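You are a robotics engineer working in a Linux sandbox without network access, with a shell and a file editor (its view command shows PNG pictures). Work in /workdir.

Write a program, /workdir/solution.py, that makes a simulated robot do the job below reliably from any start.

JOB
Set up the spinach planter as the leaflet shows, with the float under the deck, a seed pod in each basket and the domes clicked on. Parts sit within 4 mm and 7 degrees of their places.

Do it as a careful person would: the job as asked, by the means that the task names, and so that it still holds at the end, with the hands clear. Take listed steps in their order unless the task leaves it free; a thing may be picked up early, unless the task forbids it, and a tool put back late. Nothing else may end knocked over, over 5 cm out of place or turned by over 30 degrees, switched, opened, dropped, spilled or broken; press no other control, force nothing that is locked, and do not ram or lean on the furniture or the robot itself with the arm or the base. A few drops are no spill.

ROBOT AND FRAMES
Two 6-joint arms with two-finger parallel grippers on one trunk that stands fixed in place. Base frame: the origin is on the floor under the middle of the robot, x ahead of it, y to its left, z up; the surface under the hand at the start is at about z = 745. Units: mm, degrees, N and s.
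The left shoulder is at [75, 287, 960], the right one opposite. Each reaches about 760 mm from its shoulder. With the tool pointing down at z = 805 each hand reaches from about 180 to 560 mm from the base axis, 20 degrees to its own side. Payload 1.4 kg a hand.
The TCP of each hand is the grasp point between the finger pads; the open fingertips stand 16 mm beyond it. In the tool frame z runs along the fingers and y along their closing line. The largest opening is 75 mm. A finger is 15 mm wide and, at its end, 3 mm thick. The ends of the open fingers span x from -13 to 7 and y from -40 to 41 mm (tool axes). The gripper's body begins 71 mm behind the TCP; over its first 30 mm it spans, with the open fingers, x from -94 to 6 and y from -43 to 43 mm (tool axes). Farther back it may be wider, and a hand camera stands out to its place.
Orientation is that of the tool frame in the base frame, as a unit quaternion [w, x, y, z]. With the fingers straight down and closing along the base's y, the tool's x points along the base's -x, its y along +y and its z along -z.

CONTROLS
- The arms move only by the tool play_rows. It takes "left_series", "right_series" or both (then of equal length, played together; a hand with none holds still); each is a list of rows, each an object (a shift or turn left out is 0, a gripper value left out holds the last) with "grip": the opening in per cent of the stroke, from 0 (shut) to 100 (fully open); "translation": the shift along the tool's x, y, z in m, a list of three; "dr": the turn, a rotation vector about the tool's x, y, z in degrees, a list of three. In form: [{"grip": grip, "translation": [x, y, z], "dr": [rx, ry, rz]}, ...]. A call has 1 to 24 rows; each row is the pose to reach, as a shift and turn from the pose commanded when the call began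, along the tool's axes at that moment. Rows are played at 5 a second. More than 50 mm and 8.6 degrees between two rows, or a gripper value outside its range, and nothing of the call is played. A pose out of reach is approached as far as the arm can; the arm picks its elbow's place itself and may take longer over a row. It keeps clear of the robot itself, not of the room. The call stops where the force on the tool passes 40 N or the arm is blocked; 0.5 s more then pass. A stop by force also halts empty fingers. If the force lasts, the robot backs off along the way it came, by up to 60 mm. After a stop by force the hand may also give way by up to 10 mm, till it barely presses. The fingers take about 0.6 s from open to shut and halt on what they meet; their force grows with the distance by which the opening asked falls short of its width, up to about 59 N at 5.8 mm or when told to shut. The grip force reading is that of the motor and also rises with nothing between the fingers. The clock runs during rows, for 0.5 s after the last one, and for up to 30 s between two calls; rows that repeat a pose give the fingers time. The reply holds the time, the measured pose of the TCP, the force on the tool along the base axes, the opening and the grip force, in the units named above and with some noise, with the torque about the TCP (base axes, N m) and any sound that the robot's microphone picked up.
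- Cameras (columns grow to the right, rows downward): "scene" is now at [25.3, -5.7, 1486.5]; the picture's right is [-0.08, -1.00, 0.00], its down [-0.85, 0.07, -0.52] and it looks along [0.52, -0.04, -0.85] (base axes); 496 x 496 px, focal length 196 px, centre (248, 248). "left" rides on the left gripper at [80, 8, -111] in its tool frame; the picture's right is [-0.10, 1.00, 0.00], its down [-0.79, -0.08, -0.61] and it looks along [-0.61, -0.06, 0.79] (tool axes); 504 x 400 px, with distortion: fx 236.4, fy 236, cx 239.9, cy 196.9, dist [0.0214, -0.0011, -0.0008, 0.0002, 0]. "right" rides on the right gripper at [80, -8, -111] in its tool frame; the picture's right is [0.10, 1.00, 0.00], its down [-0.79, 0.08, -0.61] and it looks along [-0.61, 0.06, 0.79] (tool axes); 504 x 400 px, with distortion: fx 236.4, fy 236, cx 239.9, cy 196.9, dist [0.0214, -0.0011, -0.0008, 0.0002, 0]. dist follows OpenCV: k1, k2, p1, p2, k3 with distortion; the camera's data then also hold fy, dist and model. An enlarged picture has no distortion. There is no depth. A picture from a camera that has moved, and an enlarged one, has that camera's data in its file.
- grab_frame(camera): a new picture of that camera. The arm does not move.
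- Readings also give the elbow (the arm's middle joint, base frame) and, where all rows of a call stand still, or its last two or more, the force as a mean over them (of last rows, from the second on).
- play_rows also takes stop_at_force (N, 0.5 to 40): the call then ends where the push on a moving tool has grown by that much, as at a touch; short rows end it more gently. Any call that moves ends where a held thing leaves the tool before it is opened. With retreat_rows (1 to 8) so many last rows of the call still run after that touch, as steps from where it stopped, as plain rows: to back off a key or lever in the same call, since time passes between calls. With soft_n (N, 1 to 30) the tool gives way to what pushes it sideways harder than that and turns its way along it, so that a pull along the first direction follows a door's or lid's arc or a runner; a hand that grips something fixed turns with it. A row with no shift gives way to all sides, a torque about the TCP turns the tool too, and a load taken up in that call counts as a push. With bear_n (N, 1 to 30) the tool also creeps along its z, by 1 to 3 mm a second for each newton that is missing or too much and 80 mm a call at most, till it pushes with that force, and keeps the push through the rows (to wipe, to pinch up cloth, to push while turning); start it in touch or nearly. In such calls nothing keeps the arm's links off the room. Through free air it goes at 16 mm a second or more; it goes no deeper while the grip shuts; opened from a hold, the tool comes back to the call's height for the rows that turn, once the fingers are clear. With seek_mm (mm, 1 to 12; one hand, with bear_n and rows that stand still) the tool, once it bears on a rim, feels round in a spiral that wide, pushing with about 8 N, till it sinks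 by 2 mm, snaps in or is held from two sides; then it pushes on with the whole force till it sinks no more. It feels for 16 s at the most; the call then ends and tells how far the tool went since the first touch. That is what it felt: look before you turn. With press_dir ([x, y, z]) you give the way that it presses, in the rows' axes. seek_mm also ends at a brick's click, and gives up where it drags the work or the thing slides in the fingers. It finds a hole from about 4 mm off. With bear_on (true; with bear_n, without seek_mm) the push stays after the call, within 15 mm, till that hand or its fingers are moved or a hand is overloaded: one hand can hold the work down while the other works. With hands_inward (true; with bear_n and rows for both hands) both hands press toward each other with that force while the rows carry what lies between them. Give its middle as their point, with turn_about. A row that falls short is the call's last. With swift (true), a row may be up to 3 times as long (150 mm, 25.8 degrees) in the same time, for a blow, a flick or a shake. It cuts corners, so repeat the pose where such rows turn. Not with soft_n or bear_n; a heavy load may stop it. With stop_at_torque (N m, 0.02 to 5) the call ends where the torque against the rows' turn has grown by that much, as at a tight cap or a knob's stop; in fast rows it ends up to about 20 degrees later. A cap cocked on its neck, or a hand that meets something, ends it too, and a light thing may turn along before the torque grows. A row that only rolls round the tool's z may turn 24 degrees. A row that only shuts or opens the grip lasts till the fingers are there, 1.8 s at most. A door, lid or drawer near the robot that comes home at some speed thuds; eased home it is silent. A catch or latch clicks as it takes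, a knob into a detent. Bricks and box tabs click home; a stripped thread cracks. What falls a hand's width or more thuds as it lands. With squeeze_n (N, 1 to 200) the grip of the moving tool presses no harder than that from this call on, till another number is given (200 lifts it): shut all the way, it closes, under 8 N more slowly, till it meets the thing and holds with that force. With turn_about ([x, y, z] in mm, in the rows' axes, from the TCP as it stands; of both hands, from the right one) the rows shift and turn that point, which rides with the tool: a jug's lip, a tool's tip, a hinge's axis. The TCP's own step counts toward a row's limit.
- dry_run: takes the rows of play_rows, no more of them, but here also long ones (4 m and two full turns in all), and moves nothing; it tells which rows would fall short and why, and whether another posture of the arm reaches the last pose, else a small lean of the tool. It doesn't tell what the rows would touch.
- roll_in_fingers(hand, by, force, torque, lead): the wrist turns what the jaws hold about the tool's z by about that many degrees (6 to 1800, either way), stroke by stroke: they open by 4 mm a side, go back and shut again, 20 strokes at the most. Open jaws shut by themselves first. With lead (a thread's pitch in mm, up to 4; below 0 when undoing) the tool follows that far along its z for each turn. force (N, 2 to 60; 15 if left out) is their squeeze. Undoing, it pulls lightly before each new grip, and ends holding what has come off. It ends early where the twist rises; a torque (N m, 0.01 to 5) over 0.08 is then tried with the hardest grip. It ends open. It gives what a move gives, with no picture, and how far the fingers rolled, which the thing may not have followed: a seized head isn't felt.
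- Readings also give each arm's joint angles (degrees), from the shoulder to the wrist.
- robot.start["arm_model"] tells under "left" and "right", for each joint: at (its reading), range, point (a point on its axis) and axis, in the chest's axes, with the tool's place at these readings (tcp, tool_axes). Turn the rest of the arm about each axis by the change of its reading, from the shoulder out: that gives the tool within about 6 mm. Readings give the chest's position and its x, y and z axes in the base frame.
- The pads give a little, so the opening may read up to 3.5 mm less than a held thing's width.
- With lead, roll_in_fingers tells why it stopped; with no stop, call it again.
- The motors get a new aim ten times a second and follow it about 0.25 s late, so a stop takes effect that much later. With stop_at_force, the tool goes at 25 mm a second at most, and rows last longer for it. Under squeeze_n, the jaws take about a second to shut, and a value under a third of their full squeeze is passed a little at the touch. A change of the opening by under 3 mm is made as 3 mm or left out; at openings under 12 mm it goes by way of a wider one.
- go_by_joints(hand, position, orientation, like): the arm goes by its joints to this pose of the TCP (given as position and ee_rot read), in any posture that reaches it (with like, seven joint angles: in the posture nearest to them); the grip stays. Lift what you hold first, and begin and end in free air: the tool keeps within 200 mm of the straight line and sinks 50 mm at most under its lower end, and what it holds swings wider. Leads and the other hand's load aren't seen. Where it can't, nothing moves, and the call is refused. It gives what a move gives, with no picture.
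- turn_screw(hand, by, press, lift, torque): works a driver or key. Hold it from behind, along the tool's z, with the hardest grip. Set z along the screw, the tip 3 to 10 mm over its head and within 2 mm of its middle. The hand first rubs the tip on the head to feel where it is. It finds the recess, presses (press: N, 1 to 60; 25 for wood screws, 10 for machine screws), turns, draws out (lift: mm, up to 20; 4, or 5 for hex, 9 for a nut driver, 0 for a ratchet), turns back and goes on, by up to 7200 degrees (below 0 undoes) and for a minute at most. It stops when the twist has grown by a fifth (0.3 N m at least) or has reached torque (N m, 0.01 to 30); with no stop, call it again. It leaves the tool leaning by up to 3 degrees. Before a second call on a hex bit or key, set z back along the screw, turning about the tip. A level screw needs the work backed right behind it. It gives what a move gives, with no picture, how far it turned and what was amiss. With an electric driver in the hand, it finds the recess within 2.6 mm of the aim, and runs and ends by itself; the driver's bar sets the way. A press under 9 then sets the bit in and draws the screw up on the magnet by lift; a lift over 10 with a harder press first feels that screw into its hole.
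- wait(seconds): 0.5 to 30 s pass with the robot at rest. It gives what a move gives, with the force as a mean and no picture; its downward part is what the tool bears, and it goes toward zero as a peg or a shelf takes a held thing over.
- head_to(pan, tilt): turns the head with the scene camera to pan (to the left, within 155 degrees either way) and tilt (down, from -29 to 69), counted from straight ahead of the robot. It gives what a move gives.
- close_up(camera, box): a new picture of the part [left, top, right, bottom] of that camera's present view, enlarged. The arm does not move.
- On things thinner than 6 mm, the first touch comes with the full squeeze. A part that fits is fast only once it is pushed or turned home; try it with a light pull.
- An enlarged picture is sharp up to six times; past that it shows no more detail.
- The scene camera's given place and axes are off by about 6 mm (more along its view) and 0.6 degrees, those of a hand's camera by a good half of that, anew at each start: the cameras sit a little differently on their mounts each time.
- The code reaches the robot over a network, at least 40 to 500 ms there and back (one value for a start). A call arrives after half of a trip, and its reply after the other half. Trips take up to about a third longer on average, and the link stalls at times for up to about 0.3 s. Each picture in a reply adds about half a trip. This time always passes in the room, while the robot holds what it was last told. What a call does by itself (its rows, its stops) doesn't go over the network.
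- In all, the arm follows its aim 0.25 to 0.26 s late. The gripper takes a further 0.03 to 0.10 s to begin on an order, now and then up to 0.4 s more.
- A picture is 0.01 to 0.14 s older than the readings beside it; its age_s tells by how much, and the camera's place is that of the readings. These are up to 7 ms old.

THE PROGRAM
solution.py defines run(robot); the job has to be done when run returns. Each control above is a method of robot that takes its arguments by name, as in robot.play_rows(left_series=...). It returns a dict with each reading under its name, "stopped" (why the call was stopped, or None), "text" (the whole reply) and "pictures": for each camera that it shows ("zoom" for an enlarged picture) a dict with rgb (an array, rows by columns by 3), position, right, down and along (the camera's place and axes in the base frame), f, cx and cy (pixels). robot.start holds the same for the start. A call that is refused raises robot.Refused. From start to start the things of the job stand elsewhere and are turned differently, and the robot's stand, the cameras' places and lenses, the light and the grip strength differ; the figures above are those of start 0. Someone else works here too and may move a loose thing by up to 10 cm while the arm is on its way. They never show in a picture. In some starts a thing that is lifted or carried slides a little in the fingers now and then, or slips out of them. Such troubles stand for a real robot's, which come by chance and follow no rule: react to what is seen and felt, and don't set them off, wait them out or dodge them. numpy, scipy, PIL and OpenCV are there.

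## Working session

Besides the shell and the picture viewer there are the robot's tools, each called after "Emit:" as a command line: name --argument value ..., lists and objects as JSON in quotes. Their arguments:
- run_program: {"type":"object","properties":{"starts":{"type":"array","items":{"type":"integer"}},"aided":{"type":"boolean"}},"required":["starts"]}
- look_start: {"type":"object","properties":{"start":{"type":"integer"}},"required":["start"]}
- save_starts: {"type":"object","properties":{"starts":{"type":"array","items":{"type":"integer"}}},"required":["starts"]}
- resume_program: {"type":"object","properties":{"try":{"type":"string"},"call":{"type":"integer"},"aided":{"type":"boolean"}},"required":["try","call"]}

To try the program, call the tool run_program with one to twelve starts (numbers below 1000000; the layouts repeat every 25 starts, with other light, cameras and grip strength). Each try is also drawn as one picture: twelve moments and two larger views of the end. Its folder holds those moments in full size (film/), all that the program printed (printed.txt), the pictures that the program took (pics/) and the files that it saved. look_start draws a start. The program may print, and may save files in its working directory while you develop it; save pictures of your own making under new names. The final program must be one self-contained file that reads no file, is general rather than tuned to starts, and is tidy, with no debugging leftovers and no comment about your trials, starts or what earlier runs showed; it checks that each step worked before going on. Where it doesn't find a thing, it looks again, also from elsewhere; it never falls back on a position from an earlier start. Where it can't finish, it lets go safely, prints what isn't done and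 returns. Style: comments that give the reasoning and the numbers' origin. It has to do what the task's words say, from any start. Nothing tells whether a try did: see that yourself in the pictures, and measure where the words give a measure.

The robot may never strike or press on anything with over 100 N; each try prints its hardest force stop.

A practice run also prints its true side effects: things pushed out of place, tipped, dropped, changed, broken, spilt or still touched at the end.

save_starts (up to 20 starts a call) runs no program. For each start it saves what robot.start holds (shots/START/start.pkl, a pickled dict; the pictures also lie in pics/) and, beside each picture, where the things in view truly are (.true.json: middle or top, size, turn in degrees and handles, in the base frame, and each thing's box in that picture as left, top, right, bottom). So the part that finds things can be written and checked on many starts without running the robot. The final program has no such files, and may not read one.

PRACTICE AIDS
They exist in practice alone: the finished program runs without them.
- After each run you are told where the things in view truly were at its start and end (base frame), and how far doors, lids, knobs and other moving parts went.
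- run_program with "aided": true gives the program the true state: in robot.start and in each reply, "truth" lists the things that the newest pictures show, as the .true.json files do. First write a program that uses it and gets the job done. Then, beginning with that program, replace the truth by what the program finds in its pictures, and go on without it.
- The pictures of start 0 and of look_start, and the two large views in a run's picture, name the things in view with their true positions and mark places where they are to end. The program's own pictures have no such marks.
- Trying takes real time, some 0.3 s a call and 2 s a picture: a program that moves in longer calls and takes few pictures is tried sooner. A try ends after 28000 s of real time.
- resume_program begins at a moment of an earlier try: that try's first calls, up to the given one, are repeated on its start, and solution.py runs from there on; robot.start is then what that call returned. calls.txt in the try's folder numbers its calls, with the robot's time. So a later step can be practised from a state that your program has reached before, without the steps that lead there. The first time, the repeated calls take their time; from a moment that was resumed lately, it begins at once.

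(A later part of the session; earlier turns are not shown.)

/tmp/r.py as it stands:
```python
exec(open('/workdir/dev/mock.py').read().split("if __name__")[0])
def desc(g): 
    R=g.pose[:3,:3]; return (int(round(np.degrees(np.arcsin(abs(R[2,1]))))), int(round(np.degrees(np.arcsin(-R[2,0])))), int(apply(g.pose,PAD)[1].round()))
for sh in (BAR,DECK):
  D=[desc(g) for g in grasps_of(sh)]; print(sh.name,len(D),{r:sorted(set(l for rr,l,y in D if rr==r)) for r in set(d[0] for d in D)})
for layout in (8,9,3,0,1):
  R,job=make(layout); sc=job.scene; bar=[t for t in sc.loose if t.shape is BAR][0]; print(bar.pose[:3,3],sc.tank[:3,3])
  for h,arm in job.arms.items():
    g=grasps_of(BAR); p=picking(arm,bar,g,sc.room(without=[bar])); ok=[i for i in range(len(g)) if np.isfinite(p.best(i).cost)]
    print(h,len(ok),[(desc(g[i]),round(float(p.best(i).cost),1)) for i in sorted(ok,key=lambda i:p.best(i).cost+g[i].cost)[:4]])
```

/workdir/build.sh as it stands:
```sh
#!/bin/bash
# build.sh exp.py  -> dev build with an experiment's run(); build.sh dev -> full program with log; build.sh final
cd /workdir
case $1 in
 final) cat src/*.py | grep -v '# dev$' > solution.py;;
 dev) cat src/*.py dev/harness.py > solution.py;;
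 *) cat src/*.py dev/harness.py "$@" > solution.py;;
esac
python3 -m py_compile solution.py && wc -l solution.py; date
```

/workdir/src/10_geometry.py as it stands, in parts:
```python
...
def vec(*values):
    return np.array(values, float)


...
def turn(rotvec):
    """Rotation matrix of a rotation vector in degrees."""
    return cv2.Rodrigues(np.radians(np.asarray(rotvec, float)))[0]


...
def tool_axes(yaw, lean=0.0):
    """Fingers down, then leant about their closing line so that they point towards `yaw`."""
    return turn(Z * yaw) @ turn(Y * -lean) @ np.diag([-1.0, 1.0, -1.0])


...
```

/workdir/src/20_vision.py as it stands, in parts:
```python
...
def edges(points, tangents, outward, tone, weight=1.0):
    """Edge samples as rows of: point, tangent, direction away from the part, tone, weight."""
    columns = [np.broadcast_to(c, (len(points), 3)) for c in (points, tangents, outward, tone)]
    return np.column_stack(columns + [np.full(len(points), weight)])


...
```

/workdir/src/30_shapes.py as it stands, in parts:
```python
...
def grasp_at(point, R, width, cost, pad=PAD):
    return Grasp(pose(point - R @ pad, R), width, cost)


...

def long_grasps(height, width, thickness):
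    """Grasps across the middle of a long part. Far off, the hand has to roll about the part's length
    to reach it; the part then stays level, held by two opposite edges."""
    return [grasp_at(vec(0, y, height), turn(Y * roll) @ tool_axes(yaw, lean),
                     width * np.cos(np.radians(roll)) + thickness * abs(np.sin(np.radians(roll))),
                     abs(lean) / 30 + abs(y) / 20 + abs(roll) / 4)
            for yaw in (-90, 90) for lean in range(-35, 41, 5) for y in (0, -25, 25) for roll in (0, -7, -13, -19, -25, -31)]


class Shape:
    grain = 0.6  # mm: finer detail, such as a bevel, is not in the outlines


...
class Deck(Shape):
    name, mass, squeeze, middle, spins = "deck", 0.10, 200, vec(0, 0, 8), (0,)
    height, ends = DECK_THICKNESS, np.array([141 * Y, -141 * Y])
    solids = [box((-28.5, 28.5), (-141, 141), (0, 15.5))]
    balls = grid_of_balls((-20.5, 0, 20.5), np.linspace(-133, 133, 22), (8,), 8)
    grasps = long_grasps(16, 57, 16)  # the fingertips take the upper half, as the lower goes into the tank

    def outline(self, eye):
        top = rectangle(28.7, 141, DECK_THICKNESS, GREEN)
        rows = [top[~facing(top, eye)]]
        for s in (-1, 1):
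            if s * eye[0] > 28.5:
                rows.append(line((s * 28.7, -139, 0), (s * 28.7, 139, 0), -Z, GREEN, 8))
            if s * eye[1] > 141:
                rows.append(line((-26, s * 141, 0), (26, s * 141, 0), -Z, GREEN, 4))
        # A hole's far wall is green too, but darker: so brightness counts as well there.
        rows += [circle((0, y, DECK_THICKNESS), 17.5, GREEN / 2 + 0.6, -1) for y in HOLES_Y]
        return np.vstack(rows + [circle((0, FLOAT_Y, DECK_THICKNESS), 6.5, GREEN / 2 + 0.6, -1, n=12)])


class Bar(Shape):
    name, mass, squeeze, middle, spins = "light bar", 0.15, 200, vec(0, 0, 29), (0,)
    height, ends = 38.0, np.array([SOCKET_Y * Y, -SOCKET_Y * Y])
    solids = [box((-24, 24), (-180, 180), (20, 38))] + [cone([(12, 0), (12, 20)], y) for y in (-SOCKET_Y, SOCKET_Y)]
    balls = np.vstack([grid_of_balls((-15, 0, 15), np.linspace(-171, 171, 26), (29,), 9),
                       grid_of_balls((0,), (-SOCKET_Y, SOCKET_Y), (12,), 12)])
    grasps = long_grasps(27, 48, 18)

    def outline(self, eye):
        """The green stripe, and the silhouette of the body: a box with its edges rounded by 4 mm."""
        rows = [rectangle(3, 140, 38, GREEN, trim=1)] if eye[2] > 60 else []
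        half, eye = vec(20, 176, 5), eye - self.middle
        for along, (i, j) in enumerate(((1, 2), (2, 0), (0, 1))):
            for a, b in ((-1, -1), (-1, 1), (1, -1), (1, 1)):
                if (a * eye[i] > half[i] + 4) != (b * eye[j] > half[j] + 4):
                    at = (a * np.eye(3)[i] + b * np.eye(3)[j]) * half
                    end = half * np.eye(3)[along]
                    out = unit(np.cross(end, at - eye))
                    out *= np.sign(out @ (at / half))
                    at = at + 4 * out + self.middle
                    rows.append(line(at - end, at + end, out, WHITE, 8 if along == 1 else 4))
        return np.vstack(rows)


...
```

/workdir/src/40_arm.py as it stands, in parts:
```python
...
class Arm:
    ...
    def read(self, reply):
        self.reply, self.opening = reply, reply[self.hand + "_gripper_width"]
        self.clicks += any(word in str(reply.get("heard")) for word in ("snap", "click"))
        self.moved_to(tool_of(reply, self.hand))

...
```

```bash
cd /workdir && python3 - <<'P'
f='src/30_shapes.py'
s=open(f).read(); i=s.index("def long_grasps"); j=s.index("class Shape:")
s=s[:i]+'''def long_grasps(middle, raised, width, thickness):
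    """Grasps across a long part, `raised` above its middle. Far off, the hand has to roll about the
    part's length to reach it; the part then stays level, held by two opposite edges."""
    grasps = []
    for yaw, lean, y, roll in product((-90, 90), range(-35, 41, 5), (0, -25, 25), (0, 7, 13, 19, 25)):
        R = turn(Y * -roll)
        grasps.append(grasp_at(middle + R @ vec(0, y, raised), R @ tool_axes(yaw, lean),
                               width * R[0, 0] + thickness * R[2, 0], abs(lean) / 30 + abs(y) / 20 + roll / 4))
    return grasps


'''+s[j:]
s=s.replace("long_grasps(27, 48, 18)","long_grasps(middle, -3, 48, 18)").replace("long_grasps(16, 57, 16)","long_grasps(middle, 8, 57, 16)")
open(f,'w').write(s)
P
python3 /tmp/r.py 2>&1 | cut -c1-300; ./build.sh dev
```

```text
light bar 408 {0: [-30, -25, -20, -15, -10, -5, 0, 5, 10, 15, 20, 25, 30, 35, 40], 7: [-25, -20, -15, -10, -5, 0, 5, 10, 15, 20, 25, 30, 35, 40], 13: [-24, -19, -15, -10, -5, 0, 5, 10, 15, 19, 24, 29, 34, 39], 19: [-24, -14, -9, -5, 0, 5, 9, 14, 19, 24, 28, 33, 37], 25: [-23, -18, -9, -5, 0, 5, 9, 1
deck 468 {0: [-35, -30, -25, -20, -15, -10, -5, 0, 5, 10, 15, 20, 25, 30, 35, 40], 7: [-35, -30, -25, -20, -15, -10, -5, 0, 5, 10, 15, 20, 25, 30, 35, 40], 13: [-34, -29, -24, -19, -15, -10, -5, 0, 5, 10, 15, 19, 24, 29, 34, 39], 19: [-28, -24, -19, -14, -9, -5, 0, 5, 9, 14, 19, 24, 28, 33, 37], 25:
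[611. -30. 757.] [416. -30. 757.]
left 38 [((13, 39, 25), 3.2), ((13, -24, 25), 4.0), ((13, -19, 25), 4.7), ((19, -14, 0), 5.1)]
right 85 [((13, -19, 0), 2.2), ((13, -15, 0), 2.7), ((13, -15, -25), 1.9), ((13, -24, 0), 2.9)]
[611. -80. 757.] [416. -80. 757.]
left 8 [((19, 37, 25), 4.9), ((19, -24, 25), 5.9), ((25, 36, 0), 7.4), ((25, 27, 25), 7.4)]
right 135 [((7, -25, 0), 2.3), ((13, -5, 0), 2.0), ((13, -10, 0), 1.8), ((13, -15, 0), 1.9)]
[611.  70. 757.] [416.  70. 757.]
left 121 [((7, -25, 0), 2.7), ((13, -10, 0), 1.9), ((13, -5, 0), 2.2), ((13, -15, 0), 1.9)]
right 12 [((19, 37, -25), 4.6), ((19, 33, -25), 5.1), ((19, -24, -25), 5.5), ((25, 36, 0), 7.4)]
[580.  -3. 757.] [366. -30. 757.]
left 95 [((7, 40, 0), 2.1), ((7, -20, 0), 3.0), ((7, 35, 0), 2.5), ((7, -25, 0), 2.9)]
right 103 [((7, -20, 0), 2.7), ((7, 40, 0), 2.1), ((0, -30, -25), 3.0), ((7, 35, 0), 2.3)]
[561.  70. 757.] [366.  70. 757.]
left 213 [((0, -15, 0), 1.3), ((0, -20, 0), 1.2), ((0, -25, 0), 1.3), ((0, -30, 0), 1.4)]
right 41 [((7, 40, 0), 2.7), ((7, 35, -25), 2.5), ((13, 34, 0), 2.7), ((13, 39, 0), 2.8)]
2201 solution.py
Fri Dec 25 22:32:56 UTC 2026
```

Emit:
run_program --starts '[0,9]' --aided true

```text
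start 0: the program ran to its end; ended at 251 s after 159 calls; force stops 0; side effects: none; picture: runs/014_start0/film.png
truly, at the start (base frame, mm): water float middle [438.0, -433.0, 792.0], turned 54.0 degrees; planter deck middle [466.0, -30.0, 775.0], turned -90.0 degrees; net basket middle [419.0, 388.0, 772.0], turned 54.0 degrees; spinach seed pod middle [572.0, 224.0, 788.0], turned -98.0 degrees; net basket middle [373.0, 297.0, 784.0], turned 168.0 degrees; spinach seed pod middle [608.0, 366.0, 776.0], turned -117.0 degrees; net basket middle [343.0, 195.0, 784.0], turned -90.0 degrees; spinach seed pod middle [339.0, 361.0, 776.0], turned -12.0 degrees; net basket middle [437.0, 196.0, 784.0], turned 77.0 degrees; spinach seed pod middle [279.0, 240.0, 776.0], turned -165.0 degrees; lamp post middle [566.0, -278.0, 857.0], turned -90.0 degrees; lamp post middle [566.0, -352.0, 857.0], turned -90.0 degrees; grow light bar middle [580.0, -3.0, 776.0], turned 89.0 degrees; grow dome middle [432.0, -291.0, 774.0], turned 20.0 degrees; grow dome middle [325.0, -444.0, 762.0], turned 106.0 degrees; grow dome middle [326.0, -339.0, 774.0], turned 171.0 degrees
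truly, at the end (base frame, mm): water float middle [365.0, -146.0, 808.0], turned 73.0 degrees; planter deck middle [454.0, -7.0, 775.0], turned -88.0 degrees; net basket middle [419.0, 388.0, 772.0], turned 54.0 degrees; spinach seed pod middle [572.0, 224.0, 788.0], turned -98.0 degrees; net basket middle [373.0, 297.0, 784.0], turned 168.0 degrees; spinach seed pod middle [608.0, 366.0, 776.0], turned -117.0 degrees; net basket middle [343.0, 195.0, 784.0], turned -90.0 degrees; spinach seed pod middle [339.0, 361.0, 776.0], turned -12.0 degrees; net basket middle [437.0, 196.0, 784.0], turned 77.0 degrees; spinach seed pod middle [279.0, 240.0, 776.0], turned -165.0 degrees; lamp post middle [566.0, -278.0, 857.0], turned -90.0 degrees; lamp post middle [566.0, -352.0, 857.0], turned -90.0 degrees; grow light bar middle [580.0, -3.0, 776.0], turned 89.0 degrees; grow dome middle [432.0, -291.0, 774.0], turned 20.0 degrees; grow dome middle [325.0, -444.0, 762.0], turned 106.0 degrees; grow dome middle [326.0, -339.0, 774.0], turned 171.0 degrees
ring a deck to its place; trying again
no way to bring a deck to its place; trying again
no way to bring a deck to its place; trying again
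no way to bring a deck to its place; trying again
no way to bring a deck to its place; trying again
Traceback (most recent call last):
  File "solution.py", line 2199, in run
    try: _run(_D['R'])
         ~~~~^^^^^^^^^
  File "solution.py", line 2092, in run
    job.fill(seat)
    ~~~~~~~~^^^^^^
  File "solution.py", line 2083, in fill
    raise Trouble(f"a {seat.shape.name} is still not in its place")
<run_path>.Trouble: a deck is still not in its place

start 9: the program ran to its end; ended at 1034 s after 784 calls; force stops 0; side effects: sp dome1 is still touched; picture: runs/014_start9/film.png
truly, at the start (base frame, mm): water float middle [464.0, -547.0, 756.0], turned -110.0 degrees; planter deck middle [516.0, -80.0, 775.0], turned -90.0 degrees; net basket middle [367.0, 172.0, 784.0], turned 117.0 degrees; spinach seed pod middle [399.0, 321.0, 776.0], turned -34.0 degrees; net basket middle [530.0, 258.0, 784.0], turned -39.0 degrees; spinach seed pod middle [469.0, 233.0, 788.0], turned -34.0 degrees; net basket middle [467.0, 165.0, 784.0], turned -56.0 degrees; spinach seed pod middle [618.0, 222.0, 788.0], turned -95.0 degrees; net basket middle [526.0, 335.0, 772.0], turned 33.0 degrees; spinach seed pod middle [640.0, 287.0, 788.0], turned -165.0 degrees; lamp post middle [616.0, -328.0, 857.0], turned -90.0 degrees; lamp post middle [616.0, -402.0, 857.0], turned -90.0 degrees; grow light bar middle [611.0, -80.0, 776.0], turned -90.0 degrees; grow dome middle [541.0, -368.0, 774.0], turned -163.0 degrees; grow dome middle [364.0, -363.0, 774.0], turned 113.0 degrees; grow dome middle [459.0, -357.0, 774.0], turned -2.0 degrees
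truly, at the end (base frame, mm): water float middle [416.0, -195.0, 808.0], turned 153.0 degrees; planter deck middle [417.0, -79.0, 827.0], turned -90.0 degrees; net basket middle [417.0, -139.0, 822.0], turned 72.0 degrees; spinach seed pod middle [417.0, -140.0, 830.0], turned -63.0 degrees; net basket middle [418.0, -85.0, 822.0], turned -72.0 degrees; spinach seed pod middle [418.0, -85.0, 831.0], turned -29.0 degrees; net basket middle [416.0, 27.0, 822.0], turned -73.0 degrees; spinach seed pod middle [418.0, -27.0, 830.0], turned -88.0 degrees; net basket middle [418.0, -27.0, 822.0], turned 15.0 degrees; spinach seed pod middle [415.0, 27.0, 830.0], turned 172.0 degrees; lamp post middle [616.0, -328.0, 857.0], turned -90.0 degrees; grow light bar middle [611.0, -80.0, 776.0], turned -90.0 degrees; grow dome middle [391.0, -93.0, 896.0], turned -101.0 degrees; grow dome middle [416.0, 27.0, 861.0], turned 130.0 degrees; grow dome middle [418.0, -27.0, 861.0], turned 29.0 degrees; grow dome middle [426.0, -87.0, 862.0], turned 164.0 degrees
ped 16 mm short; trying again
the dome stopped 20 mm short; trying again
the dome stopped 11 mm short; trying again
the dome stopped 14 mm short; trying again
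the dome did not click; trying again
the dome stopped 19 mm short; trying again
Traceback (most recent call last):
  File "solution.py", line 2199, in run
    try: _run(_D['R'])
         ~~~~^^^^^^^^^
  File "solution.py", line 2092, in run
    job.fill(seat)
    ~~~~~~~~^^^^^^
  File "solution.py", line 2083, in fill
    raise Trouble(f"a {seat.shape.name} is still not in its place")
<run_path>.Trouble: a dome is still not in its place
```

```bash
cd /workdir; grep -v -e calib -e survey -e settle -e fingers -e '] hole' runs/014_start0/out.txt | cut -c1-210 | sed -n 1,75p
```

```text
[10] trace 16.0 0.83 0.55 167 [ 0.8 -0.1  0.   0.   0.  -0.3]
[10] trace 38.0 0.77 0.5 141 [0.8 0.  0.  0.  0.  0. ]
[12] MOVED 38.0 [0.53, 0.48] 0.78 [581.9 -10.9 757. ] [ 0.   0.  -1.9]
[29] trace 70.0 0.98 0.94 297 [ 0.1 -0.  -0.   0.   0.  -0. ]
[32] trace 16.0 0.83 0.56 168 [0.1 0.  0.  0.  0.  0. ]
[32] trace 38.0 0.76 0.49 140 [ 0.2 -0.1  0.   0.   0.   0. ]
[34] MOVED 38.0 [0.53, 0.5] 0.78 [581.9 -10.9 757. ] [ 0.   0.  -1.9]
[34] [-0.5  0.6  0.4 -3.7 -0.6 -1.5 -9.9 -0.9  5.1 -0.2 -0.8 -0.3  7.3  0.1 -4.6 -0.1  0.3 -0.   0.   0.   0.3  0.3] [([ 0.1, -0. ,  0. ,  0. ,  0. , -0. ]), ([0.1, 0. , 0. , 0. , 0. , 0. ])]
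[52] trace 70.0 0.98 0.94 298 [-0. -0. -0.  0.  0. -0.]
[55] trace 16.0 0.83 0.56 168 [-0.  0.  0.  0.  0. -0.]
[55] trace 38.0 0.76 0.49 140 [ 0.3 -0.1  0.  -0.   0.   0.1]
[57] MOVED 38.0 [0.52, 0.49] 0.78 [581.9 -10.9 757. ] [ 0.   0.  -1.9]
[57] [-0.3  0.9  0.5 -1.6  1.8 -1.9 -7.7  2.1  4.7 -0.1 -1.  -0.2  3.4 -0.8 -2.2 -0.  -0.2 -0.   0.   0.   0.4  0.1] [([-0., -0.,  0.,  0.,  0., -0.]), ([-0.,  0.,  0.,  0.,  0., -0.])]
[57] ===== 0 float cpu 17
[57] plan right 2.6 [ 434.1 -439.8  766.9] tilt 1 q [-20.  45.  78.  58.  -2.  -3.] 29 hold [ 0.  0. 76.] 0
[59] again [(np.float64(0.9), 'float@[ 433. -443.  792.] t0 ERR [-1.7 -2.1 -0.1] t0')]
[59] plan right 1.7 [ 432.4 -442.6  766.9] tilt 0 q [-20.  46.  76.  60.  -1.  -3.] 29 hold [ 0.  0. 76.] 0
[61] close 0.92 0.73 85 0.4 [-0.1 -0.  -0.4 -0.1  0.1  0. ] float@[ 433. -443.  792.] t0 ERR [-1.6 -2.1 -0.5] t0
[62] reach [-0.1 -1.2  1.  -0.1  0.  -0. ]
[64] grip [-0.4 -0.8  1.   0.   0.1 -0.1] width 7.5 9
[65] route right 4 [([ 423., -429.,  918.]), ([ 424., -146.,  959.]), ([ 424., -146.,  929.])]
[66] SLIDE float [ 0.6 -2.2 -0.2] [424.0, -144.0, 889.0] 0
[67] held 0 0 0 0 [0. 0. 0. 0. 0. 0.] slid 0 0 [0. 0. 0. 0. 0. 0.] float@[ 424. -150.  888.] t0 ERR [ 0.5  0.8 -0.9] t0
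[68] trace 70.0 0.97 0.93 293 [-0.1 -0.  -0.   0.   0.   0. ]
[68] place q [19. 38. 67. 76. -3. 35.] (np.float64(4.000000000000014), 24)
[68] route right 4 [([ 422., -144.,  927.]), ([ 363., -147.,  929.]), ([ 363., -147.,  929.])]
[71] trace 70.0 0.99 0.94 235 [ 0.   0.1 -0.   0.  -0.   0.1]
[71] lined [ 0.7 -0.7] 0.2
[72] lower [ 0.8 -0.6] [0.6, 0.0, 0.8] float@[ 365. -151.  823.] t0 ERR [ 0.9 -0.3 -0.6] t0
[73] trace 70.0 0.98 0.92 217 [ 0.   0.1 -0.  -0.  -0.   0.1]
[73] lined [ 0.8 -0.6] 0.3
[74] lower [ 0.3 -1. ] [1.9, 1.4, 0.4] float@[ 365. -152.  811.] t0 ERR [ 1.2  0.8 -1. ] t0
[79] trace 70.0 0.98 0.94 298 [ 0. -0. -0.  0.  0.  0.]
[79] seated float 0.9 0.69 64 1.0 [-1.6 -0.4 -0.1  0.5 -0.1  0. ] free 0.9 [-1.4 -0.3 -1.   0.9  0.2  0. ] TRUE (([  -1.1, -116. ,   51. ]), 0, 73.0)
[82] trace 16.0 0.83 0.56 168 [-0. -0.  0.  0.  0.  0.]
[82] trace 38.0 0.76 0.49 140 [ 0.2 -0.2  0.   0.   0.   0.1]
[84] MOVED 38.0 [0.53, 0.49] 0.78 [581.9 -10.9 757. ] [ 0.   0.  -1.9]
[84] ===== 1 deck cpu 21
[84] plan right 5.6 [466.9 -37.3 775. ] tilt 0 q [ 35.  62.  53.  63.  -7. -53.] 71 hold [ 0.  0. 16.] 5
[87] again deck 0.98 0.93 162 [-0.5 -1.4 -0.2 -0.1 -0.1  0. ]
[87] again [(1.08, 'deck@[466. -39. 775.] t0 ERR [ 0.  -0.9 -0.2] t0')]
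[87] plan right 4.5 [466.3 -38.7 774.8] tilt 0 q [ 35.  62.  54.  62.  -6. -53.] 71 hold [ 0.  0. 16.] 5
[89] close 1.0 1.0 165 0.9 [-0.7  0.9  0.2 -0.1 -0.2  0. ] deck@[466. -38. 775.] t0 ERR [-0.7 -0.1  0.1] t0
[90] reach [-0.7  0.   1.2 -0.1  0.2  0.2]
[92] grip [-0.6  0.2  1.2 -0.1  0.2  0.2] width 56.5 57
[93] route right 4 [([463., -37., 808.]), ([ 432.,  -28., 1019.]), ([422., -38., 897.])]
[94] HEARD None stopped in row 9 (right hand): the held thing left the tool; the commanded pose is now the measured one
[94] SLIDE deck [ 41.3  20.2 212.8] [454.0, -7.0, 775.0] 0
[98] trace 70.0 0.98 0.94 298 [ 0.  0. -0.  0.  0. -0.]
[98] seated deck 0.15 0.06 29 3.1 [ 3.2  0.5  0.1 -0.2 -0.1 -0.4] free 0.2 [ 1.9 -4.1 12.  -3.3 -5.3 -1.9] TRUE (([87.9, 23. , 18. ]), 0, -88.0)
[101] trace 16.0 0.22 0.06 44 [ 4.8  4.3  0.   0.   0.  -0.2]
[103] MOVED 16.0 [0.58, 0.53] 0.84 [455.1 -14.5 767. ] [0.  0.  1.2]
[103] trace 38.0 0.76 0.49 140 [ 0.2 -0.2  0.  -0.   0.   0.1]
[105] MOVED 38.0 [0.53, 0.49] 0.78 [581.9 -10.9 757. ] [ 0.   0.  -1.9]
[105] PRINT no way to bring a deck to its place; trying again
[106] trace 70.0 0.98 0.94 297 [-0.  0. -0.  0.  0.  0.]
[106] seated deck 0.14 0.04 28 3.2 [ 3.4 -0.5  0.1 -0.1  0.  -0.2] free 0.21 [ 3.6 -4.7  9.2 -3.4 -6.1 -1.9] TRUE (([87.9, 23. , 18. ]), 0, -88.0)
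[109] trace 16.0 0.87 0.66 175 [-0. -0.  0.  0.  0. -0.]
[109] trace 38.0 0.76 0.49 140 [ 0.3 -0.1  0.  -0.   0.   0.1]
[111] MOVED 38.0 [0.54, 0.48] 0.78 [581.9 -11.  757. ] [ 0.   0.  -1.9]
[111] PRINT no way to bring a deck to its place; trying again
[112] trace 70.0 0.98 0.94 297 [-0. -0. -0.  0.  0.  0.]
[112] seated deck 0.13 0.05 26 3.4 [ 3.3 -0.6  0.1 -0.2  0.  -0.1] free 0.22 [ 1.5 -4.6 12.1 -2.1 -3.4 -1.2] TRUE (([87.9, 23. , 18. ]), 0, -88.0)
[115] trace 16.0 0.86 0.64 174 [-0.  0.  0.  0.  0.  0.]
[115] trace 38.0 0.76 0.49 140 [ 0.3 -0.2  0.   0.   0.   0.1]
[117] MOVED 38.0 [0.51, 0.47] 0.77 [581.9 -10.9 757. ] [ 0.   0.  -1.9]
[117] PRINT no way to bring a deck to its place; trying again
[118] trace 70.0 0.98 0.94 297 [ 0.  0. -0.  0.  0. -0.]
[118] seated deck 0.13 0.04 26 3.8 [ 3.1  0.4  0.1 -0.2 -0.4  0. ] free 0.18 [  4.1  -2.8   9.8  -6.5 -11.4  -3.5] TRUE (([87.9, 23. , 18. ]), 0, -88.0)
[121] trace 16.0 0.86 0.63 173 [-0. -0.  0.  0.  0. -0.]
[121] trace 38.0 0.76 0.49 140 [ 0.2 -0.1  0.  -0.   0.   0.1]
[123] MOVED 38.0 [0.54, 0.47] 0.79 [581.9 -10.9 757. ] [ 0.   0.  -1.9]
[123] PRINT no way to bring a deck to its place; trying again
[124] trace 70.0 0.98 0.94 297 [-0. -0. -0.  0.  0.  0.]
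[124] seated deck 0.14 0.05 28 3.3 [ 3.2  0.1  0.1  0.  -0.1 -0. ] free 0.19 [ 3.6 -4.   9.8 -4.1 -8.4 -2.4] TRUE (([87.9, 23. , 18. ]), 0, -88.0)
```

```bash
cd /workdir && grep -e SLIDE -e HEARD -e PRINT -e ===== -e 'MOVED 70' runs/014_start9/out.txt | cut -c1-150; grep -e seated runs/014_start9/out.txt | cut -c1-190 | sed 's/free.*TRUE/T/'
```

```text
[59] ===== 0 float cpu 18
[68] SLIDE float [-2.6  0.8 -2.2] [469.0, -402.0, 854.0] 70
[107] ===== 1 deck cpu 27
[118] SLIDE deck [ 1.8 -1.7  0. ] [472.0, -80.0, 873.0] 1
[135] MOVED 70.0 [0.61, 0.8] 0.94 [426.6 -95.5 756.6] [ 0.1 -1.6  0.1]
[155] ===== 2 basket cpu 32
[168] SLIDE basket [-3.3  2.   0.4] [474.0, -145.0, 880.0] 1
[185] ===== 3 basket cpu 40
[194] SLIDE basket [-1.1 -0.8 -3.4] [334.0, -85.0, 876.0] 1
[197] SLIDE basket [2.2 1.3 0.3] [414.0, -85.0, 878.0] 1
[212] ===== 4 basket cpu 46
[221] SLIDE basket [-2.3 -0.4 -1.9] [412.0, -32.0, 876.0] 0
[224] SLIDE basket [ 2.3  0.3 -1.1] [414.0, -30.0, 880.0] 1
[237] ===== 5 basket cpu 52
[262] ===== 6 pod cpu 57
[273] SLIDE pod [ 0.5  3.6 -2.2] [398.0, -123.0, 938.0] 2
[291] ===== 7 pod cpu 63
[300] SLIDE pod [-0.9 -0.1 -3.8] [335.0, -84.0, 897.0] 1
[303] SLIDE pod [2.4 0.7 1.8] [414.0, -85.0, 898.0] 1
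[321] ===== 8 pod cpu 71
[333] SLIDE pod [-1.7  4.2 -0.7] [412.0, -27.0, 915.0] 1
[337] SLIDE pod [ 1.2 -2.4 -0.9] [415.0, -30.0, 880.0] 3
[351] ===== 9 pod cpu 80
[364] SLIDE pod [ 4.3 -1.2 -1. ] [494.0, 24.0, 895.0] 3
[368] SLIDE pod [-1.6  1.1 -2.6] [414.0, 27.0, 886.0] 2
[371] SLIDE pod [ 2.5 -1.   0.8] [416.0, 27.0, 848.0] 3
[382] ===== 10 dome cpu 85
[392] SLIDE dome [-1.9 -1.6  0.2] [416.0, 24.0, 915.0] 2
[403] SLIDE dome [ 1.6 -0.4 -1.9] [416.0, 24.0, 871.0] 3
[414] HEARD snap None
[424] ===== 11 dome cpu 89
[434] SLIDE dome [-2.1 -2.8 -0.2] [474.0, -30.0, 896.0] 2
[438] SLIDE dome [ 3.   0.6 -2. ] [415.0, -31.0, 886.0] 2
[443] SLIDE dome [-3.   0.   0.7] [415.0, -32.0, 869.0] 2
[446] SLIDE dome [ 1.6  0.9 -1.6] [417.0, -30.0, 867.0] 2
[455] HEARD snap None
[464] ===== 12 dome cpu 92
[476] SLIDE dome [-2.3  0.8 -1.4] [472.0, -83.0, 895.0] 3
[485] SLIDE dome [ 2.2 -1.4  0.2] [414.0, -86.0, 868.0] 3
[499] PRINT the dome did not click; trying again
[518] SLIDE dome [-354.6  -62.4  -34.7] [413.0, -90.0, 862.0] 16
[521] SLIDE dome [-33.5  12.5   1.7] [397.0, -85.0, 865.0] 32
[522] SLIDE dome [ 0.5 -2.6 -6.1] [403.0, -82.0, 863.0] 20
[534] SLIDE dome [-0.4 -2.6 -1.7] [403.0, -83.0, 863.0] 20
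[544] SLIDE dome [-1.8 -2.8 -3.6] [405.0, -82.0, 862.0] 17
[544] PRINT the dome stopped 24 mm short; trying again
[545] SLIDE dome [-1.7  1.7 17.4] [406.0, -81.0, 863.0] 15
[546] SLIDE dome [ 21.8 -28.5 -16.5] [406.0, -81.0, 863.0] 15
[549] SLIDE dome [-11.4  29.9   5.3] [391.0, -77.0, 865.0] 43
[550] SLIDE dome [-2.3 -2.3 -5.6] [397.0, -74.0, 864.0] 38
[572] SLIDE dome [ -1.8  -5.3 -11.2] [400.0, -75.0, 864.0] 30
[572] PRINT the dome stopped 17 mm short; trying again
[573] SLIDE dome [-6.4  2.9 19.4] [405.0, -80.0, 862.0] 18
[574] SLIDE dome [ 23.3 -26.3  -8.4] [405.0, -80.0, 862.0] 18
[577] SLIDE dome [-14.2  29.8   4.5] [393.0, -77.0, 865.0] 42
[578] SLIDE dome [-1.5 -3.1 -6.6] [397.0, -75.0, 864.0] 37
[600] SLIDE dome [ -2.2  -4.2 -10.6] [401.0, -75.0, 864.0] 29
[600] PRINT the dome stopped 16 mm short; trying again
[601] SLIDE dome [-7.7  0.2 19.3] [405.0, -81.0, 862.0] 17
[602] SLIDE dome [ 23.  -25.7  -6.3] [405.0, -81.0, 862.0] 17
[605] SLIDE dome [-11.5  32.    3.2] [392.0, -78.0, 865.0] 42
[606] SLIDE dome [ 1.  -0.7 -3.7] [395.0, -73.0, 864.0] 39
[628] SLIDE dome [ 0.4 -4.9 -8.1] [401.0, -72.0, 864.0] 32
[628] PRINT the dome stopped 20 mm short; trying again
[629] SLIDE dome [-11.7   1.7  18.7] [405.0, -80.0, 862.0] 18
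[630] SLIDE dome [395.7  40.7  55.2] [405.0, -80.0, 862.0] 18
[631] SLIDE dome [  3.9   1.6 -18.4] [405.0, -80.0, 862.0] 18
[651] SLIDE dome [-350.9  -61.3    7.3] [405.0, -80.0, 862.0] 18
[654] SLIDE dome [-24.1  20.2   6.8] [393.0, -79.0, 865.0] 39
[655] SLIDE dome [-1.4 -3.8 -8.1] [397.0, -78.0, 864.0] 34
[677] SLIDE dome [ -1.2  -3.9 -16. ] [394.0, -79.0, 869.0] 19
[677] PRINT the dome stopped 11 mm short; trying again
[678] SLIDE dome [-0.1 -0.  21.1] [397.0, -81.0, 864.0] 33
[679] SLIDE dome [ 31.2 -15.2  -3.2] [405.0, -81.0, 862.0] 18
[682] SLIDE dome [-26.9  23.8   4.8] [392.0, -81.0, 865.0] 40
[683] SLIDE dome [-1.1 -4.2 -6.6] [395.0, -80.0, 864.0] 35
[705] SLIDE dome [-1.1 -2.7 -7.9] [400.0, -80.0, 863.0] 26
[705] PRINT the dome stopped 14 mm short; trying again
[706] SLIDE dome [ 1.3  0.  15.1] [400.0, -80.0, 865.0] 31
[707] HEARD thud None
[707] SLIDE dome [ 58.9  27.4 -10.8] [415.0, -27.0, 861.0] 0
[710] SLIDE dome [-44.7  43.    6. ] [415.0, -27.0, 861.0] 0
[711] SLIDE dome [ -1.7   0.9 -10.1] [415.0, -27.0, 861.0] 0
[712] SLIDE dome [ 1.1 -2.5  0.9] [415.0, -27.0, 861.0] 0
[714] SLIDE dome [ -5.3   2.4 -10.5] [415.0, -27.0, 861.0] 0
[715] SLIDE dome [ 4.  -1.8 -2.9] [415.0, -27.0, 861.0] 0
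[722] SLIDE dome [ 0.9  0.7 -3. ] [415.0, -27.0, 861.0] 0
[737] PRINT the dome did not click; trying again
[760] SLIDE dome [-2.2  2.   0.2] [400.0, -85.0, 890.0] 168
[783] PRINT the dome stopped 19 mm short; trying again
[784] SLIDE dome [ 1.7 -1.5  4. ] [391.0, -93.0, 896.0] 169
[784] PRINT Traceback (most recent call last):
[102] seated float 0.99 0.88 69 1.3 [-0.4  0.4 -0.   0.  -1.1  0. ] T (([   0.2, -115.1,   51. ]), 0, 153.0)
[150] seated deck 0.92 0.64 152 1.4 [ 0.3 -1.2  0.1 -0.5  0.8 -0.3] T (([-0.3, -1.1, 70.3]), 0, -90.0)
[180] seated basket 0.89 0.72 73 0.5 [ 0.1 -0.7 -0.1  0.2  0.5  0. ] T (([ -0.4, -63. ,  65.4]), 0, 72.0)
[207] seated basket 0.95 0.86 77 0.7 [-0.5  0.9 -0.1  0.1  0.6  0. ] T (([-1.3, -5. , 65.3]), 0, -70.0)
[232] seated basket 1.0 1.0 81 0.8 [ 0.2  1.  -0.1 -0.   0.7 -0. ] T (([ 0.7, 50.9, 65.1]), 0, 14.0)
[257] seated basket 0.93 0.82 77 1.1 [-1.4  0.7 -0.2 -0.1  0.6 -0. ] T (([ -1.2, 106.9,  65.1]), 0, -72.0)
[286] seated pod 0.42 0.24 15 1.3 [ 0.1  1.8 -0.  -0.4  0.2 -0. ] T (([  0.1, -60.3,  73.3]), 0, -63.0)
[316] seated pod 0.48 0.3 17 0.5 [ 0.1  1.2  0.  -0.2  0.2 -0. ] T (([ 0. , -5.3, 73.2]), 0, -49.0)
[346] seated pod 0.48 0.28 17 0.3 [ 0.1  0.4  0.  -0.3  0.2 -0. ] T (([ 1. , 51.7, 73.1]), 0, -79.0)
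[377] seated pod 0.52 0.26 18 0.9 [-0.9 -0.4 -0.  -0.  -0.2 -0. ] T (([ -1. , 107.7,  73.1]), 0, 165.0)
[419] seated dome 0.25 0.09 20 0.4 [-0.9 -0.5 -0.   0.  -0.2  0. ] T (([  0.8, 105.8, 104. ]), 0, 130.0)
[459] seated dome 0.32 0.12 23 0.9 [ 0.   1.7 -0.  -0.2 -0.1 -0. ] T (([  0.8,  51.8, 104.1]), 0, 28.0)
[502] seated dome 0.19 0.05 13 5.1 [-2.8 -3.5 -0.1  0.3 -0.3  0. ] T (([ -2.2, -10.2, 105.2]), 16, -146.0)
[636] seated dome 0.12 0.08 9 3.5 [-3.1  1.5 -0.1 -0.1 -0.3 -0. ] T (([ -9.4,  -0.3, 105.4]), 18, -150.0)
[740] seated dome 0.4 0.16 24 10.9 [ 4.2 -4.3  0.2  0.2  0.4  0. ] T (([  0.9,  52.6, 104. ]), 0, 29.0)
```

```bash
cd /workdir && awk -F'[][]' '$2>=464 && $2<=499' runs/014_start9/out.txt | grep -v -e settle -e fingers -e SLIDE -e trace | cut -c1-200; echo; grep -e '] held' runs/014_start9/out.txt | head -24 | cut -c1-200; grep -e '] lower' -e touch -e push runs/014_start9/out.txt | head -30 | cut -c1-150
```

```text
[464] MOVED 38.0 [0.49, 0.32, 0.43] 0.75 [621.9 -95.4 757. ] [-0.   0.  -0.1]
[464] hole 0.83 40
[464] hole 0.89 42
[464] survey 0.96 dome@[ 381. -494.  768.] t22 ERR [-168.8 -110.7   -6.3] t0
[464] survey 0.92 dome@[ 550. -384.  774.] t0 ERR [ 0.5 -0.2 -0.3] t0
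[464] ===== 12 dome cpu 92
[464] plan right 2.1 [ 550.1 -383.7  772.9] tilt 0 q [-12.  56.  67.  52.   3.  79.] 64 hold [ 0.  0. 17.] 0
[466] again [(np.float64(0.98), 'dome@[ 550. -385.  774.] t0 ERR [ 0.3 -1.6  0.1] t0')]
[466] plan right 1.1 [ 550.  -385.1  773.4] tilt 0 q [-13.  56.  68.  51.   2.  79.] 64 hold [ 0.  0. 17.] 0
[468] close 1.0 1.0 82 0.2 [ 0.2  0.2  0.2  0.  -0.4 -0. ] dome@[ 550. -385.  774.] t1 ERR [ 0.4 -1.4  0.3] t0
[469] reach [ 0.5 -1.1  1.3 -0.2 -0.4  0.1]
[474] grip [-2.2  1.  -2.1  0.4  0.  -0.2] width 43.5 44
[475] route right 4 [([ 526., -370.,  867.]), ([476., -73., 905.]), ([476., -73., 905.])]
[477] held 0.98 0.92 40 15.0 [ 1.3  0.8  1.5  0.6 -0.3  0.1] slid 0.97 0.86 [ 0.4  3.7  5.6  1.5 -0.   0.2] dome@[480. -99. 893.] t1 ERR [-0.2 -0.3 -1.7] t3
[478] place q [ 25.  39.  70.  65.   2. 101.] (np.float64(2.999029619493598), 60)
[478] route right 4 [([472., -71., 901.]), ([415., -72., 903.]), ([415., -72., 903.])]
[482] lined [ 0.2 -0.8] 0.2
[483] lower [ 0.4 -0.4] [-0.6, -0.1, 1.0] dome@[ 423. -102.  870.] t2 ERR [-0.1 -0.1 -3.8] t3
[484] lined [ 0.4 -0.4] 0.2
[485] lower [0.8 0.9] [-0.6, -0.1, 2.3] dome@[ 423. -102.  864.] t1 ERR [ 0.9 -0.4 -3.6] t3
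[492] touch right [31. 29. 85. 60. 12. 93.] [-0.5  1.3  4.5  0.6  0.   0.1]
[493] push 15 [-2.6  1.   1.1  0.6  0.5 -0.3] [1.5, 1.3, 19.1] dome@[ 424. -102.  861.] t1 ERR [ 2.5  4.1 -1.4] t15
[494] push 18 [-3.9  0.8 -0.4  0.6  0.8 -0.1] [-0.7, -0.4, 20.9] dome@[ 424. -102.  861.] t1 ERR [ 2.5  4.1 -1.4] t15
[495] push 21 [-4.3  0.8 -0.7  0.6  1.   0.3] [-0.6, -0.1, 21.3] dome@[ 424. -102.  861.] t1 ERR [ 2.5  4.1 -1.4] t15
[496] push 24 [-5.9  0.2 -2.7  0.5  1.5  0.3] [-0.2, 0.4, 25.2] dome@[ 424. -102.  861.] t1 ERR [ 2.5  4.1 -1.4] t15
[497] push 27 [-6.9 -0.3 -6.5  0.2  2.   0.1] [0.7, 0.3, 25.8] dome@[ 424. -102.  861.] t1 ERR [ 2.5  4.1 -1.4] t15
[499] PRINT the dome did not click; trying again

[70] held 0.8 0.23 60 10.2 [-0.  -0.1 -1.4  1.4 -1.8  2.5] slid 0.8 0.49 [ 6.   2.2 -1.9  1.9 -3.1  4.4] float@[552. -61. 956.] t63 ERR [-1.9 -1.7  1.1] t63
[82] held 0.52 0.02 23 4.0 [-6.9  3.6  1.3  2.6  4.4 -0.2] slid 0.93 0.19 [-5.6  2.7 -2.1  0.8  1.7 -0.1] float@[ 420. -209.  911.] t5 ERR [-0.9  0.5  4.8] t3
[119] held 0.76 0.61 86 3.9 [-1.1 -0.6  0.6 -0.   0.1 -0.2] slid 0.78 0.61 [-1.  -0.6  0.6 -0.  -0.4 -0.2] deck@[481. -95. 876.] t0 ERR [0.4 0.8 3.2] t1
[120] held 0.97 0.89 108 4.7 [-0.7 -0.9 -1.1 -0.  -0.3  0.1] slid 0.97 0.86 [ 0.  -1.  -2.1  0.3 -0.6  0.4] deck@[480. -96. 875.] t0 ERR [-0.4 -0.1  2. ] t1
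[124] held 0.97 0.9 132 4.3 [ 1.1  0.8  0.4 -0.   0.3  0.1] slid 0.97 0.87 [0.6 0.9 1.  0.1 1.1 0.2] deck@[424. -94. 867.] t0 ERR [-0.8 -0.4  1.8] t1
[131] held 0.96 0.83 129 0.7 [ 0.3  0.3  0.2  0.   0.2 -0. ] slid 0.96 0.81 [0.  0.3 0.5 0.2 0.7 0.1] deck@[422. -95. 868.] t1 ERR [-1.4 -0.3  1.7] t1
[135] held 0.88 0.76 116 2.2 [ 0.1 -0.7  0.9 -0.1  0.1  0. ] slid 0.89 0.71 [-0.6 -0.4  1.6 -0.4  1.  -0.1] deck@[422. -95. 840.] t0 ERR [-0.7 -0.   1.3] t1
[142] held 0.8 0.58 108 4.4 [-1.3  0.3 -1.  -0.   0.1 -0. ] slid 0.81 0.48 [-0.8  0.1 -2.1 -0.5  0.6 -0.3] deck@[424. -96. 838.] t1 ERR [-1.1  0.4  2. ] t1
[144] held 0.89 0.52 101 2.2 [ 1.1  0.2 -0.  -0.1  0.1  0. ] slid 0.9 0.43 [ 1.1  0.2 -0.1 -0.3  0.6 -0.1] deck@[425. -96. 831.] t1 ERR [0.1 0.2 1.1] t1
[169] held 0.9 0.52 61 4.2 [-1.2  0.9  0.7  0.5  0.1 -0. ] slid 0.9 0.41 [-1.8  0.5  1.2  0.4  0.  -0.1] basket@[ 483. -159.  880.] t1 ERR [ 0.4  1.7 -0.2] t1
[195] held 0.74 0.37 35 0.8 [ 0.6  0.8  0.4  0.7 -0.2  0. ] slid 0.74 0.31 [ 0.6  0.8  0.5  0.7 -0.2  0. ] basket@[ 342. -101.  877.] t2 ERR [-0.5 -0.3  0.9] t1
[222] held 0.77 0.47 12 3.8 [ 1.2  1.   0.9  0.5 -0.7  0. ] slid 0.74 0.26 [ 2.3  2.6  0.9  2.7 -1.8  0.3] basket@[421. -48. 876.] t2 ERR [0.4 0.1 0.4] t0
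[247] held 0.69 0.26 26 1.3 [ 0.4  0.5  0.7  0.9 -0.2  0. ] slid 0.61 0.09 [-0.7 -1.7  1.5 -1.6  0.5 -0. ] basket@[422.  13. 898.] t2 ERR [0.5 0.1 1. ] t1
[275] held 1.0 1.0 35 3.5 [-0.8 -0.5  1.1 -0.4  0.3 -0. ] slid 0.95 0.52 [-1.6  0.9  1.8  0.1  0.7 -0. ] pod@[ 420. -158.  918.] t1 ERR [ 0.4 -2.   0.4] t2
[301] held 0.94 0.71 42 1.6 [ 0.6  0.4  0.9 -0.1  0.  -0. ] slid 0.93 0.68 [ 0.7  0.1  2.5 -0.3 -0.3 -0. ] pod@[ 343. -101.  896.] t1 ERR [-0.8 -0.9 -0.5] t1
[334] held 0.77 0.28 33 1.7 [ 1.1 -0.4 -0.8 -0.2 -1.1 -0. ] slid 0.96 0.71 [-2.6  0.7  3.8  0.9  2.6 -0. ] pod@[421. -44. 913.] t2 ERR [ 0.5 -1.4 -1.1] t1
[365] held 0.93 0.77 39 1.0 [-0.1 -0.   0.8 -0.1 -0.2  0. ] slid 0.95 0.73 [ 0.1 -0.3  4.4 -0.5 -0.4 -0. ] pod@[502.   8. 894.] t2 ERR [-0.8  0.  -0.8] t3
[393] held 1.0 1.0 17 10.6 [ 1.4 -0.   1.8  0.4 -0.3  0. ] slid 1.0 1.0 [0.9 1.4 4.  1.3 0.5 0.2] dome@[424.  11. 915.] t2 ERR [-1.   2.3  0.5] t2
[435] held 0.93 0.8 39 3.9 [-0.1  0.7  0.5  0.2  0.3  0. ] slid 1.0 1.0 [-1.9  1.8  2.9 -1.2  4.9  0.2] dome@[482. -43. 897.] t1 ERR [-0.1  2.1  0.7] t2
[477] held 0.98 0.92 40 15.0 [ 1.3  0.8  1.5  0.6 -0.3  0.1] slid 0.97 0.86 [ 0.4  3.7  5.6  1.5 -0.   0.2] dome@[480. -99. 893.] t1 ERR [-0.2 -0.3 -1.7] t3
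[519] held 0.86 0.69 36 3.8 [ 0.7 -0.6  1.2 -0.4  0.1 -0. ] slid 0.97 0.93 [-0.6  0.2  3.6 -3.   2.4 -0. ] dome@[ 482. -101.  894.] t1 ERR [60.4  4.5 31.7] t16
[547] held 0.96 0.87 45 0.8 [ 0.2  0.2  0.8 -1.3 -0.2 -0.2] slid 0.96 0.81 [ 0.4  0.2  1.7 -4.3 -1.6 -0.5] dome@[ 481. -102.  896.] t2 ERR [66.8 -5.8 33.3] t15
[575] held 0.98 0.94 45 0.2 [ 0.1  0.   0.3 -0.9 -0.3 -0.1] slid 0.96 0.81 [ 0.1 -0.   1.  -3.2 -1.3 -0.3] dome@[ 481. -104.  895.] t2 ERR [67.9 -7.9 32.8] t18
[603] held 1.0 1.0 44 0.2 [-0.1  0.1  0.1 -0.2  0.1 -0.1] slid 1.0 1.0 [-0.2  0.1  0.4 -1.2  0.1 -0.1] dome@[ 482. -104.  896.] t1 ERR [68.9 -7.2 34. ] t17
[93] lower [2.2 1. ] [0.3, 0.7, 1.5] float@[ 423. -211.  825.] t0 ERR [-1.7  1.1  1. ] t1
[96] lower [1.7 3.3] [-0.6, 0.5, 1.5] float@[ 423. -211.  818.] t0 ERR [-1.2  0.9  0.3] t1
[135] lower [1.5 2. ] [-1.1, -0.2, 1.3] deck@[422. -95. 840.] t0 ERR [-0.7 -0.   1.3] t1
[144] lower [ 1.1 -0.8] [3.0, 2.7, -0.2] deck@[425. -96. 831.] t1 ERR [0.1 0.2 1.1] t1
[175] lower [0.9 0.7] [-0.7, -0.6, 0.9] basket@[ 426. -158.  830.] t2 ERR [ 1.   1.1 -1.2] t1
[201] lower [1.5 0.7] [-1.2, 0.3, 0.9] basket@[ 424. -101.  832.] t1 ERR [ 0.2 -0.3  0.9] t1
[227] lower [1.1 1.8] [0.0, -0.5, 1.4] basket@[426. -45. 831.] t2 ERR [ 0.4  0.7 -0.9] t1
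[252] lower [1.9 0.6] [-1.7, 0.9, 1.5] basket@[423.  11. 832.] t1 ERR [-0.  -0.2  1. ] t1
[280] lower [ 0.9 -0.1] [0.3, -0.4, 0.9] pod@[ 424. -157.  847.] t2 ERR [ 0.5 -2.6 -0.4] t2
[311] lower [1.  0.1] [0.8, -1.0, 1.3] pod@[ 425. -101.  843.] t2 ERR [ 0.3  0.  -0.1] t1
[341] lower [1.8 0.5] [-0.1, 0.2, 1.4] pod@[424. -43. 852.] t2 ERR [-1.3  0.1  1.4] t4
[371] lower [ 0.4 -0.7] [0.6, 0.2, 1.3] pod@[424.  11. 846.] t2 ERR [-0.5 -0.3 -1.7] t3
[403] lower [0.6 0.1] [0.3, -0.1, 0.8] dome@[424.  10. 871.] t2 ERR [-0.3  2.  -0.2] t3
[405] lower [1.5 3.5] [1.8, 1.4, 4.6] dome@[425.  12. 867.] t2 ERR [0.1 3.  0.2] t2
[413] touch right [45. 48. 54. 62.  6. 16.] [ 0.6  0.8  3.3  0.4 -0.5 -0.1]
[414] push 15 [-2.   0.6 -2.7  0.3  0.4 -0.4] [-1.2, -2.2, 15.5] dome@[424.  11. 861.] t1 ERR [ 1.  -0.4 -0.3] t0
[443] lower [ 2.4 -1.7] [-0.5, -1.2, 0.2] dome@[422. -46. 869.] t1 ERR [-1.7  1.6 -0.1] t2
[446] lower [0.9 2.7] [-0.2, 0.3, 1.3] dome@[424. -44. 866.] t2 ERR [-1.4  1.2 -0.7] t2
[454] touch right [38. 37. 73. 60. 13. 69.] [ 0.4  0.2  2.5 -0.2 -0.5  0.1]
[455] push 15 [-2.6 -0.6 -2.7  0.7  1.   0.1] [-0.4, 0.4, 16.6] dome@[424. -45. 861.] t1 ERR [-0.3 -1.7 -0.4] t0
[483] lower [ 0.4 -0.4] [-0.6, -0.1, 1.0] dome@[ 423. -102.  870.] t2 ERR [-0.1 -0.1 -3.8] t3
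[485] lower [0.8 0.9] [-0.6, -0.1, 2.3] dome@[ 423. -102.  864.] t1 ERR [ 0.9 -0.4 -3.6] t3
[492] touch right [31. 29. 85. 60. 12. 93.] [-0.5  1.3  4.5  0.6  0.   0.1]
[493] push 15 [-2.6  1.   1.1  0.6  0.5 -0.3] [1.5, 1.3, 19.1] dome@[ 424. -102.  861.] t1 ERR [ 2.5  4.1 -1.4] t15
[494] push 18 [-3.9  0.8 -0.4  0.6  0.8 -0.1] [-0.7, -0.4, 20.9] dome@[ 424. -102.  861.] t1 ERR [ 2.5  4.1 -1.4] t15
[495] push 21 [-4.3  0.8 -0.7  0.6  1.   0.3] [-0.6, -0.1, 21.3] dome@[ 424. -102.  861.] t1 ERR [ 2.5  4.1 -1.4] t15
[496] push 24 [-5.9  0.2 -2.7  0.5  1.5  0.3] [-0.2, 0.4, 25.2] dome@[ 424. -102.  861.] t1 ERR [ 2.5  4.1 -1.4] t15
[497] push 27 [-6.9 -0.3 -6.5  0.2  2.   0.1] [0.7, 0.3, 25.8] dome@[ 424. -102.  861.] t1 ERR [ 2.5  4.1 -1.4] t15
[544] lower [26.9 24. ] [4.3, -1.1, 9.5] dome@[446. -92. 895.] t8 ERR [32.9  5.1 33.1] t17
[572] lower [30.5 17.4] [3.8, 0.0, 5.8] dome@[449. -90. 889.] t8 ERR [40.6  0.9 24.5] t30
```

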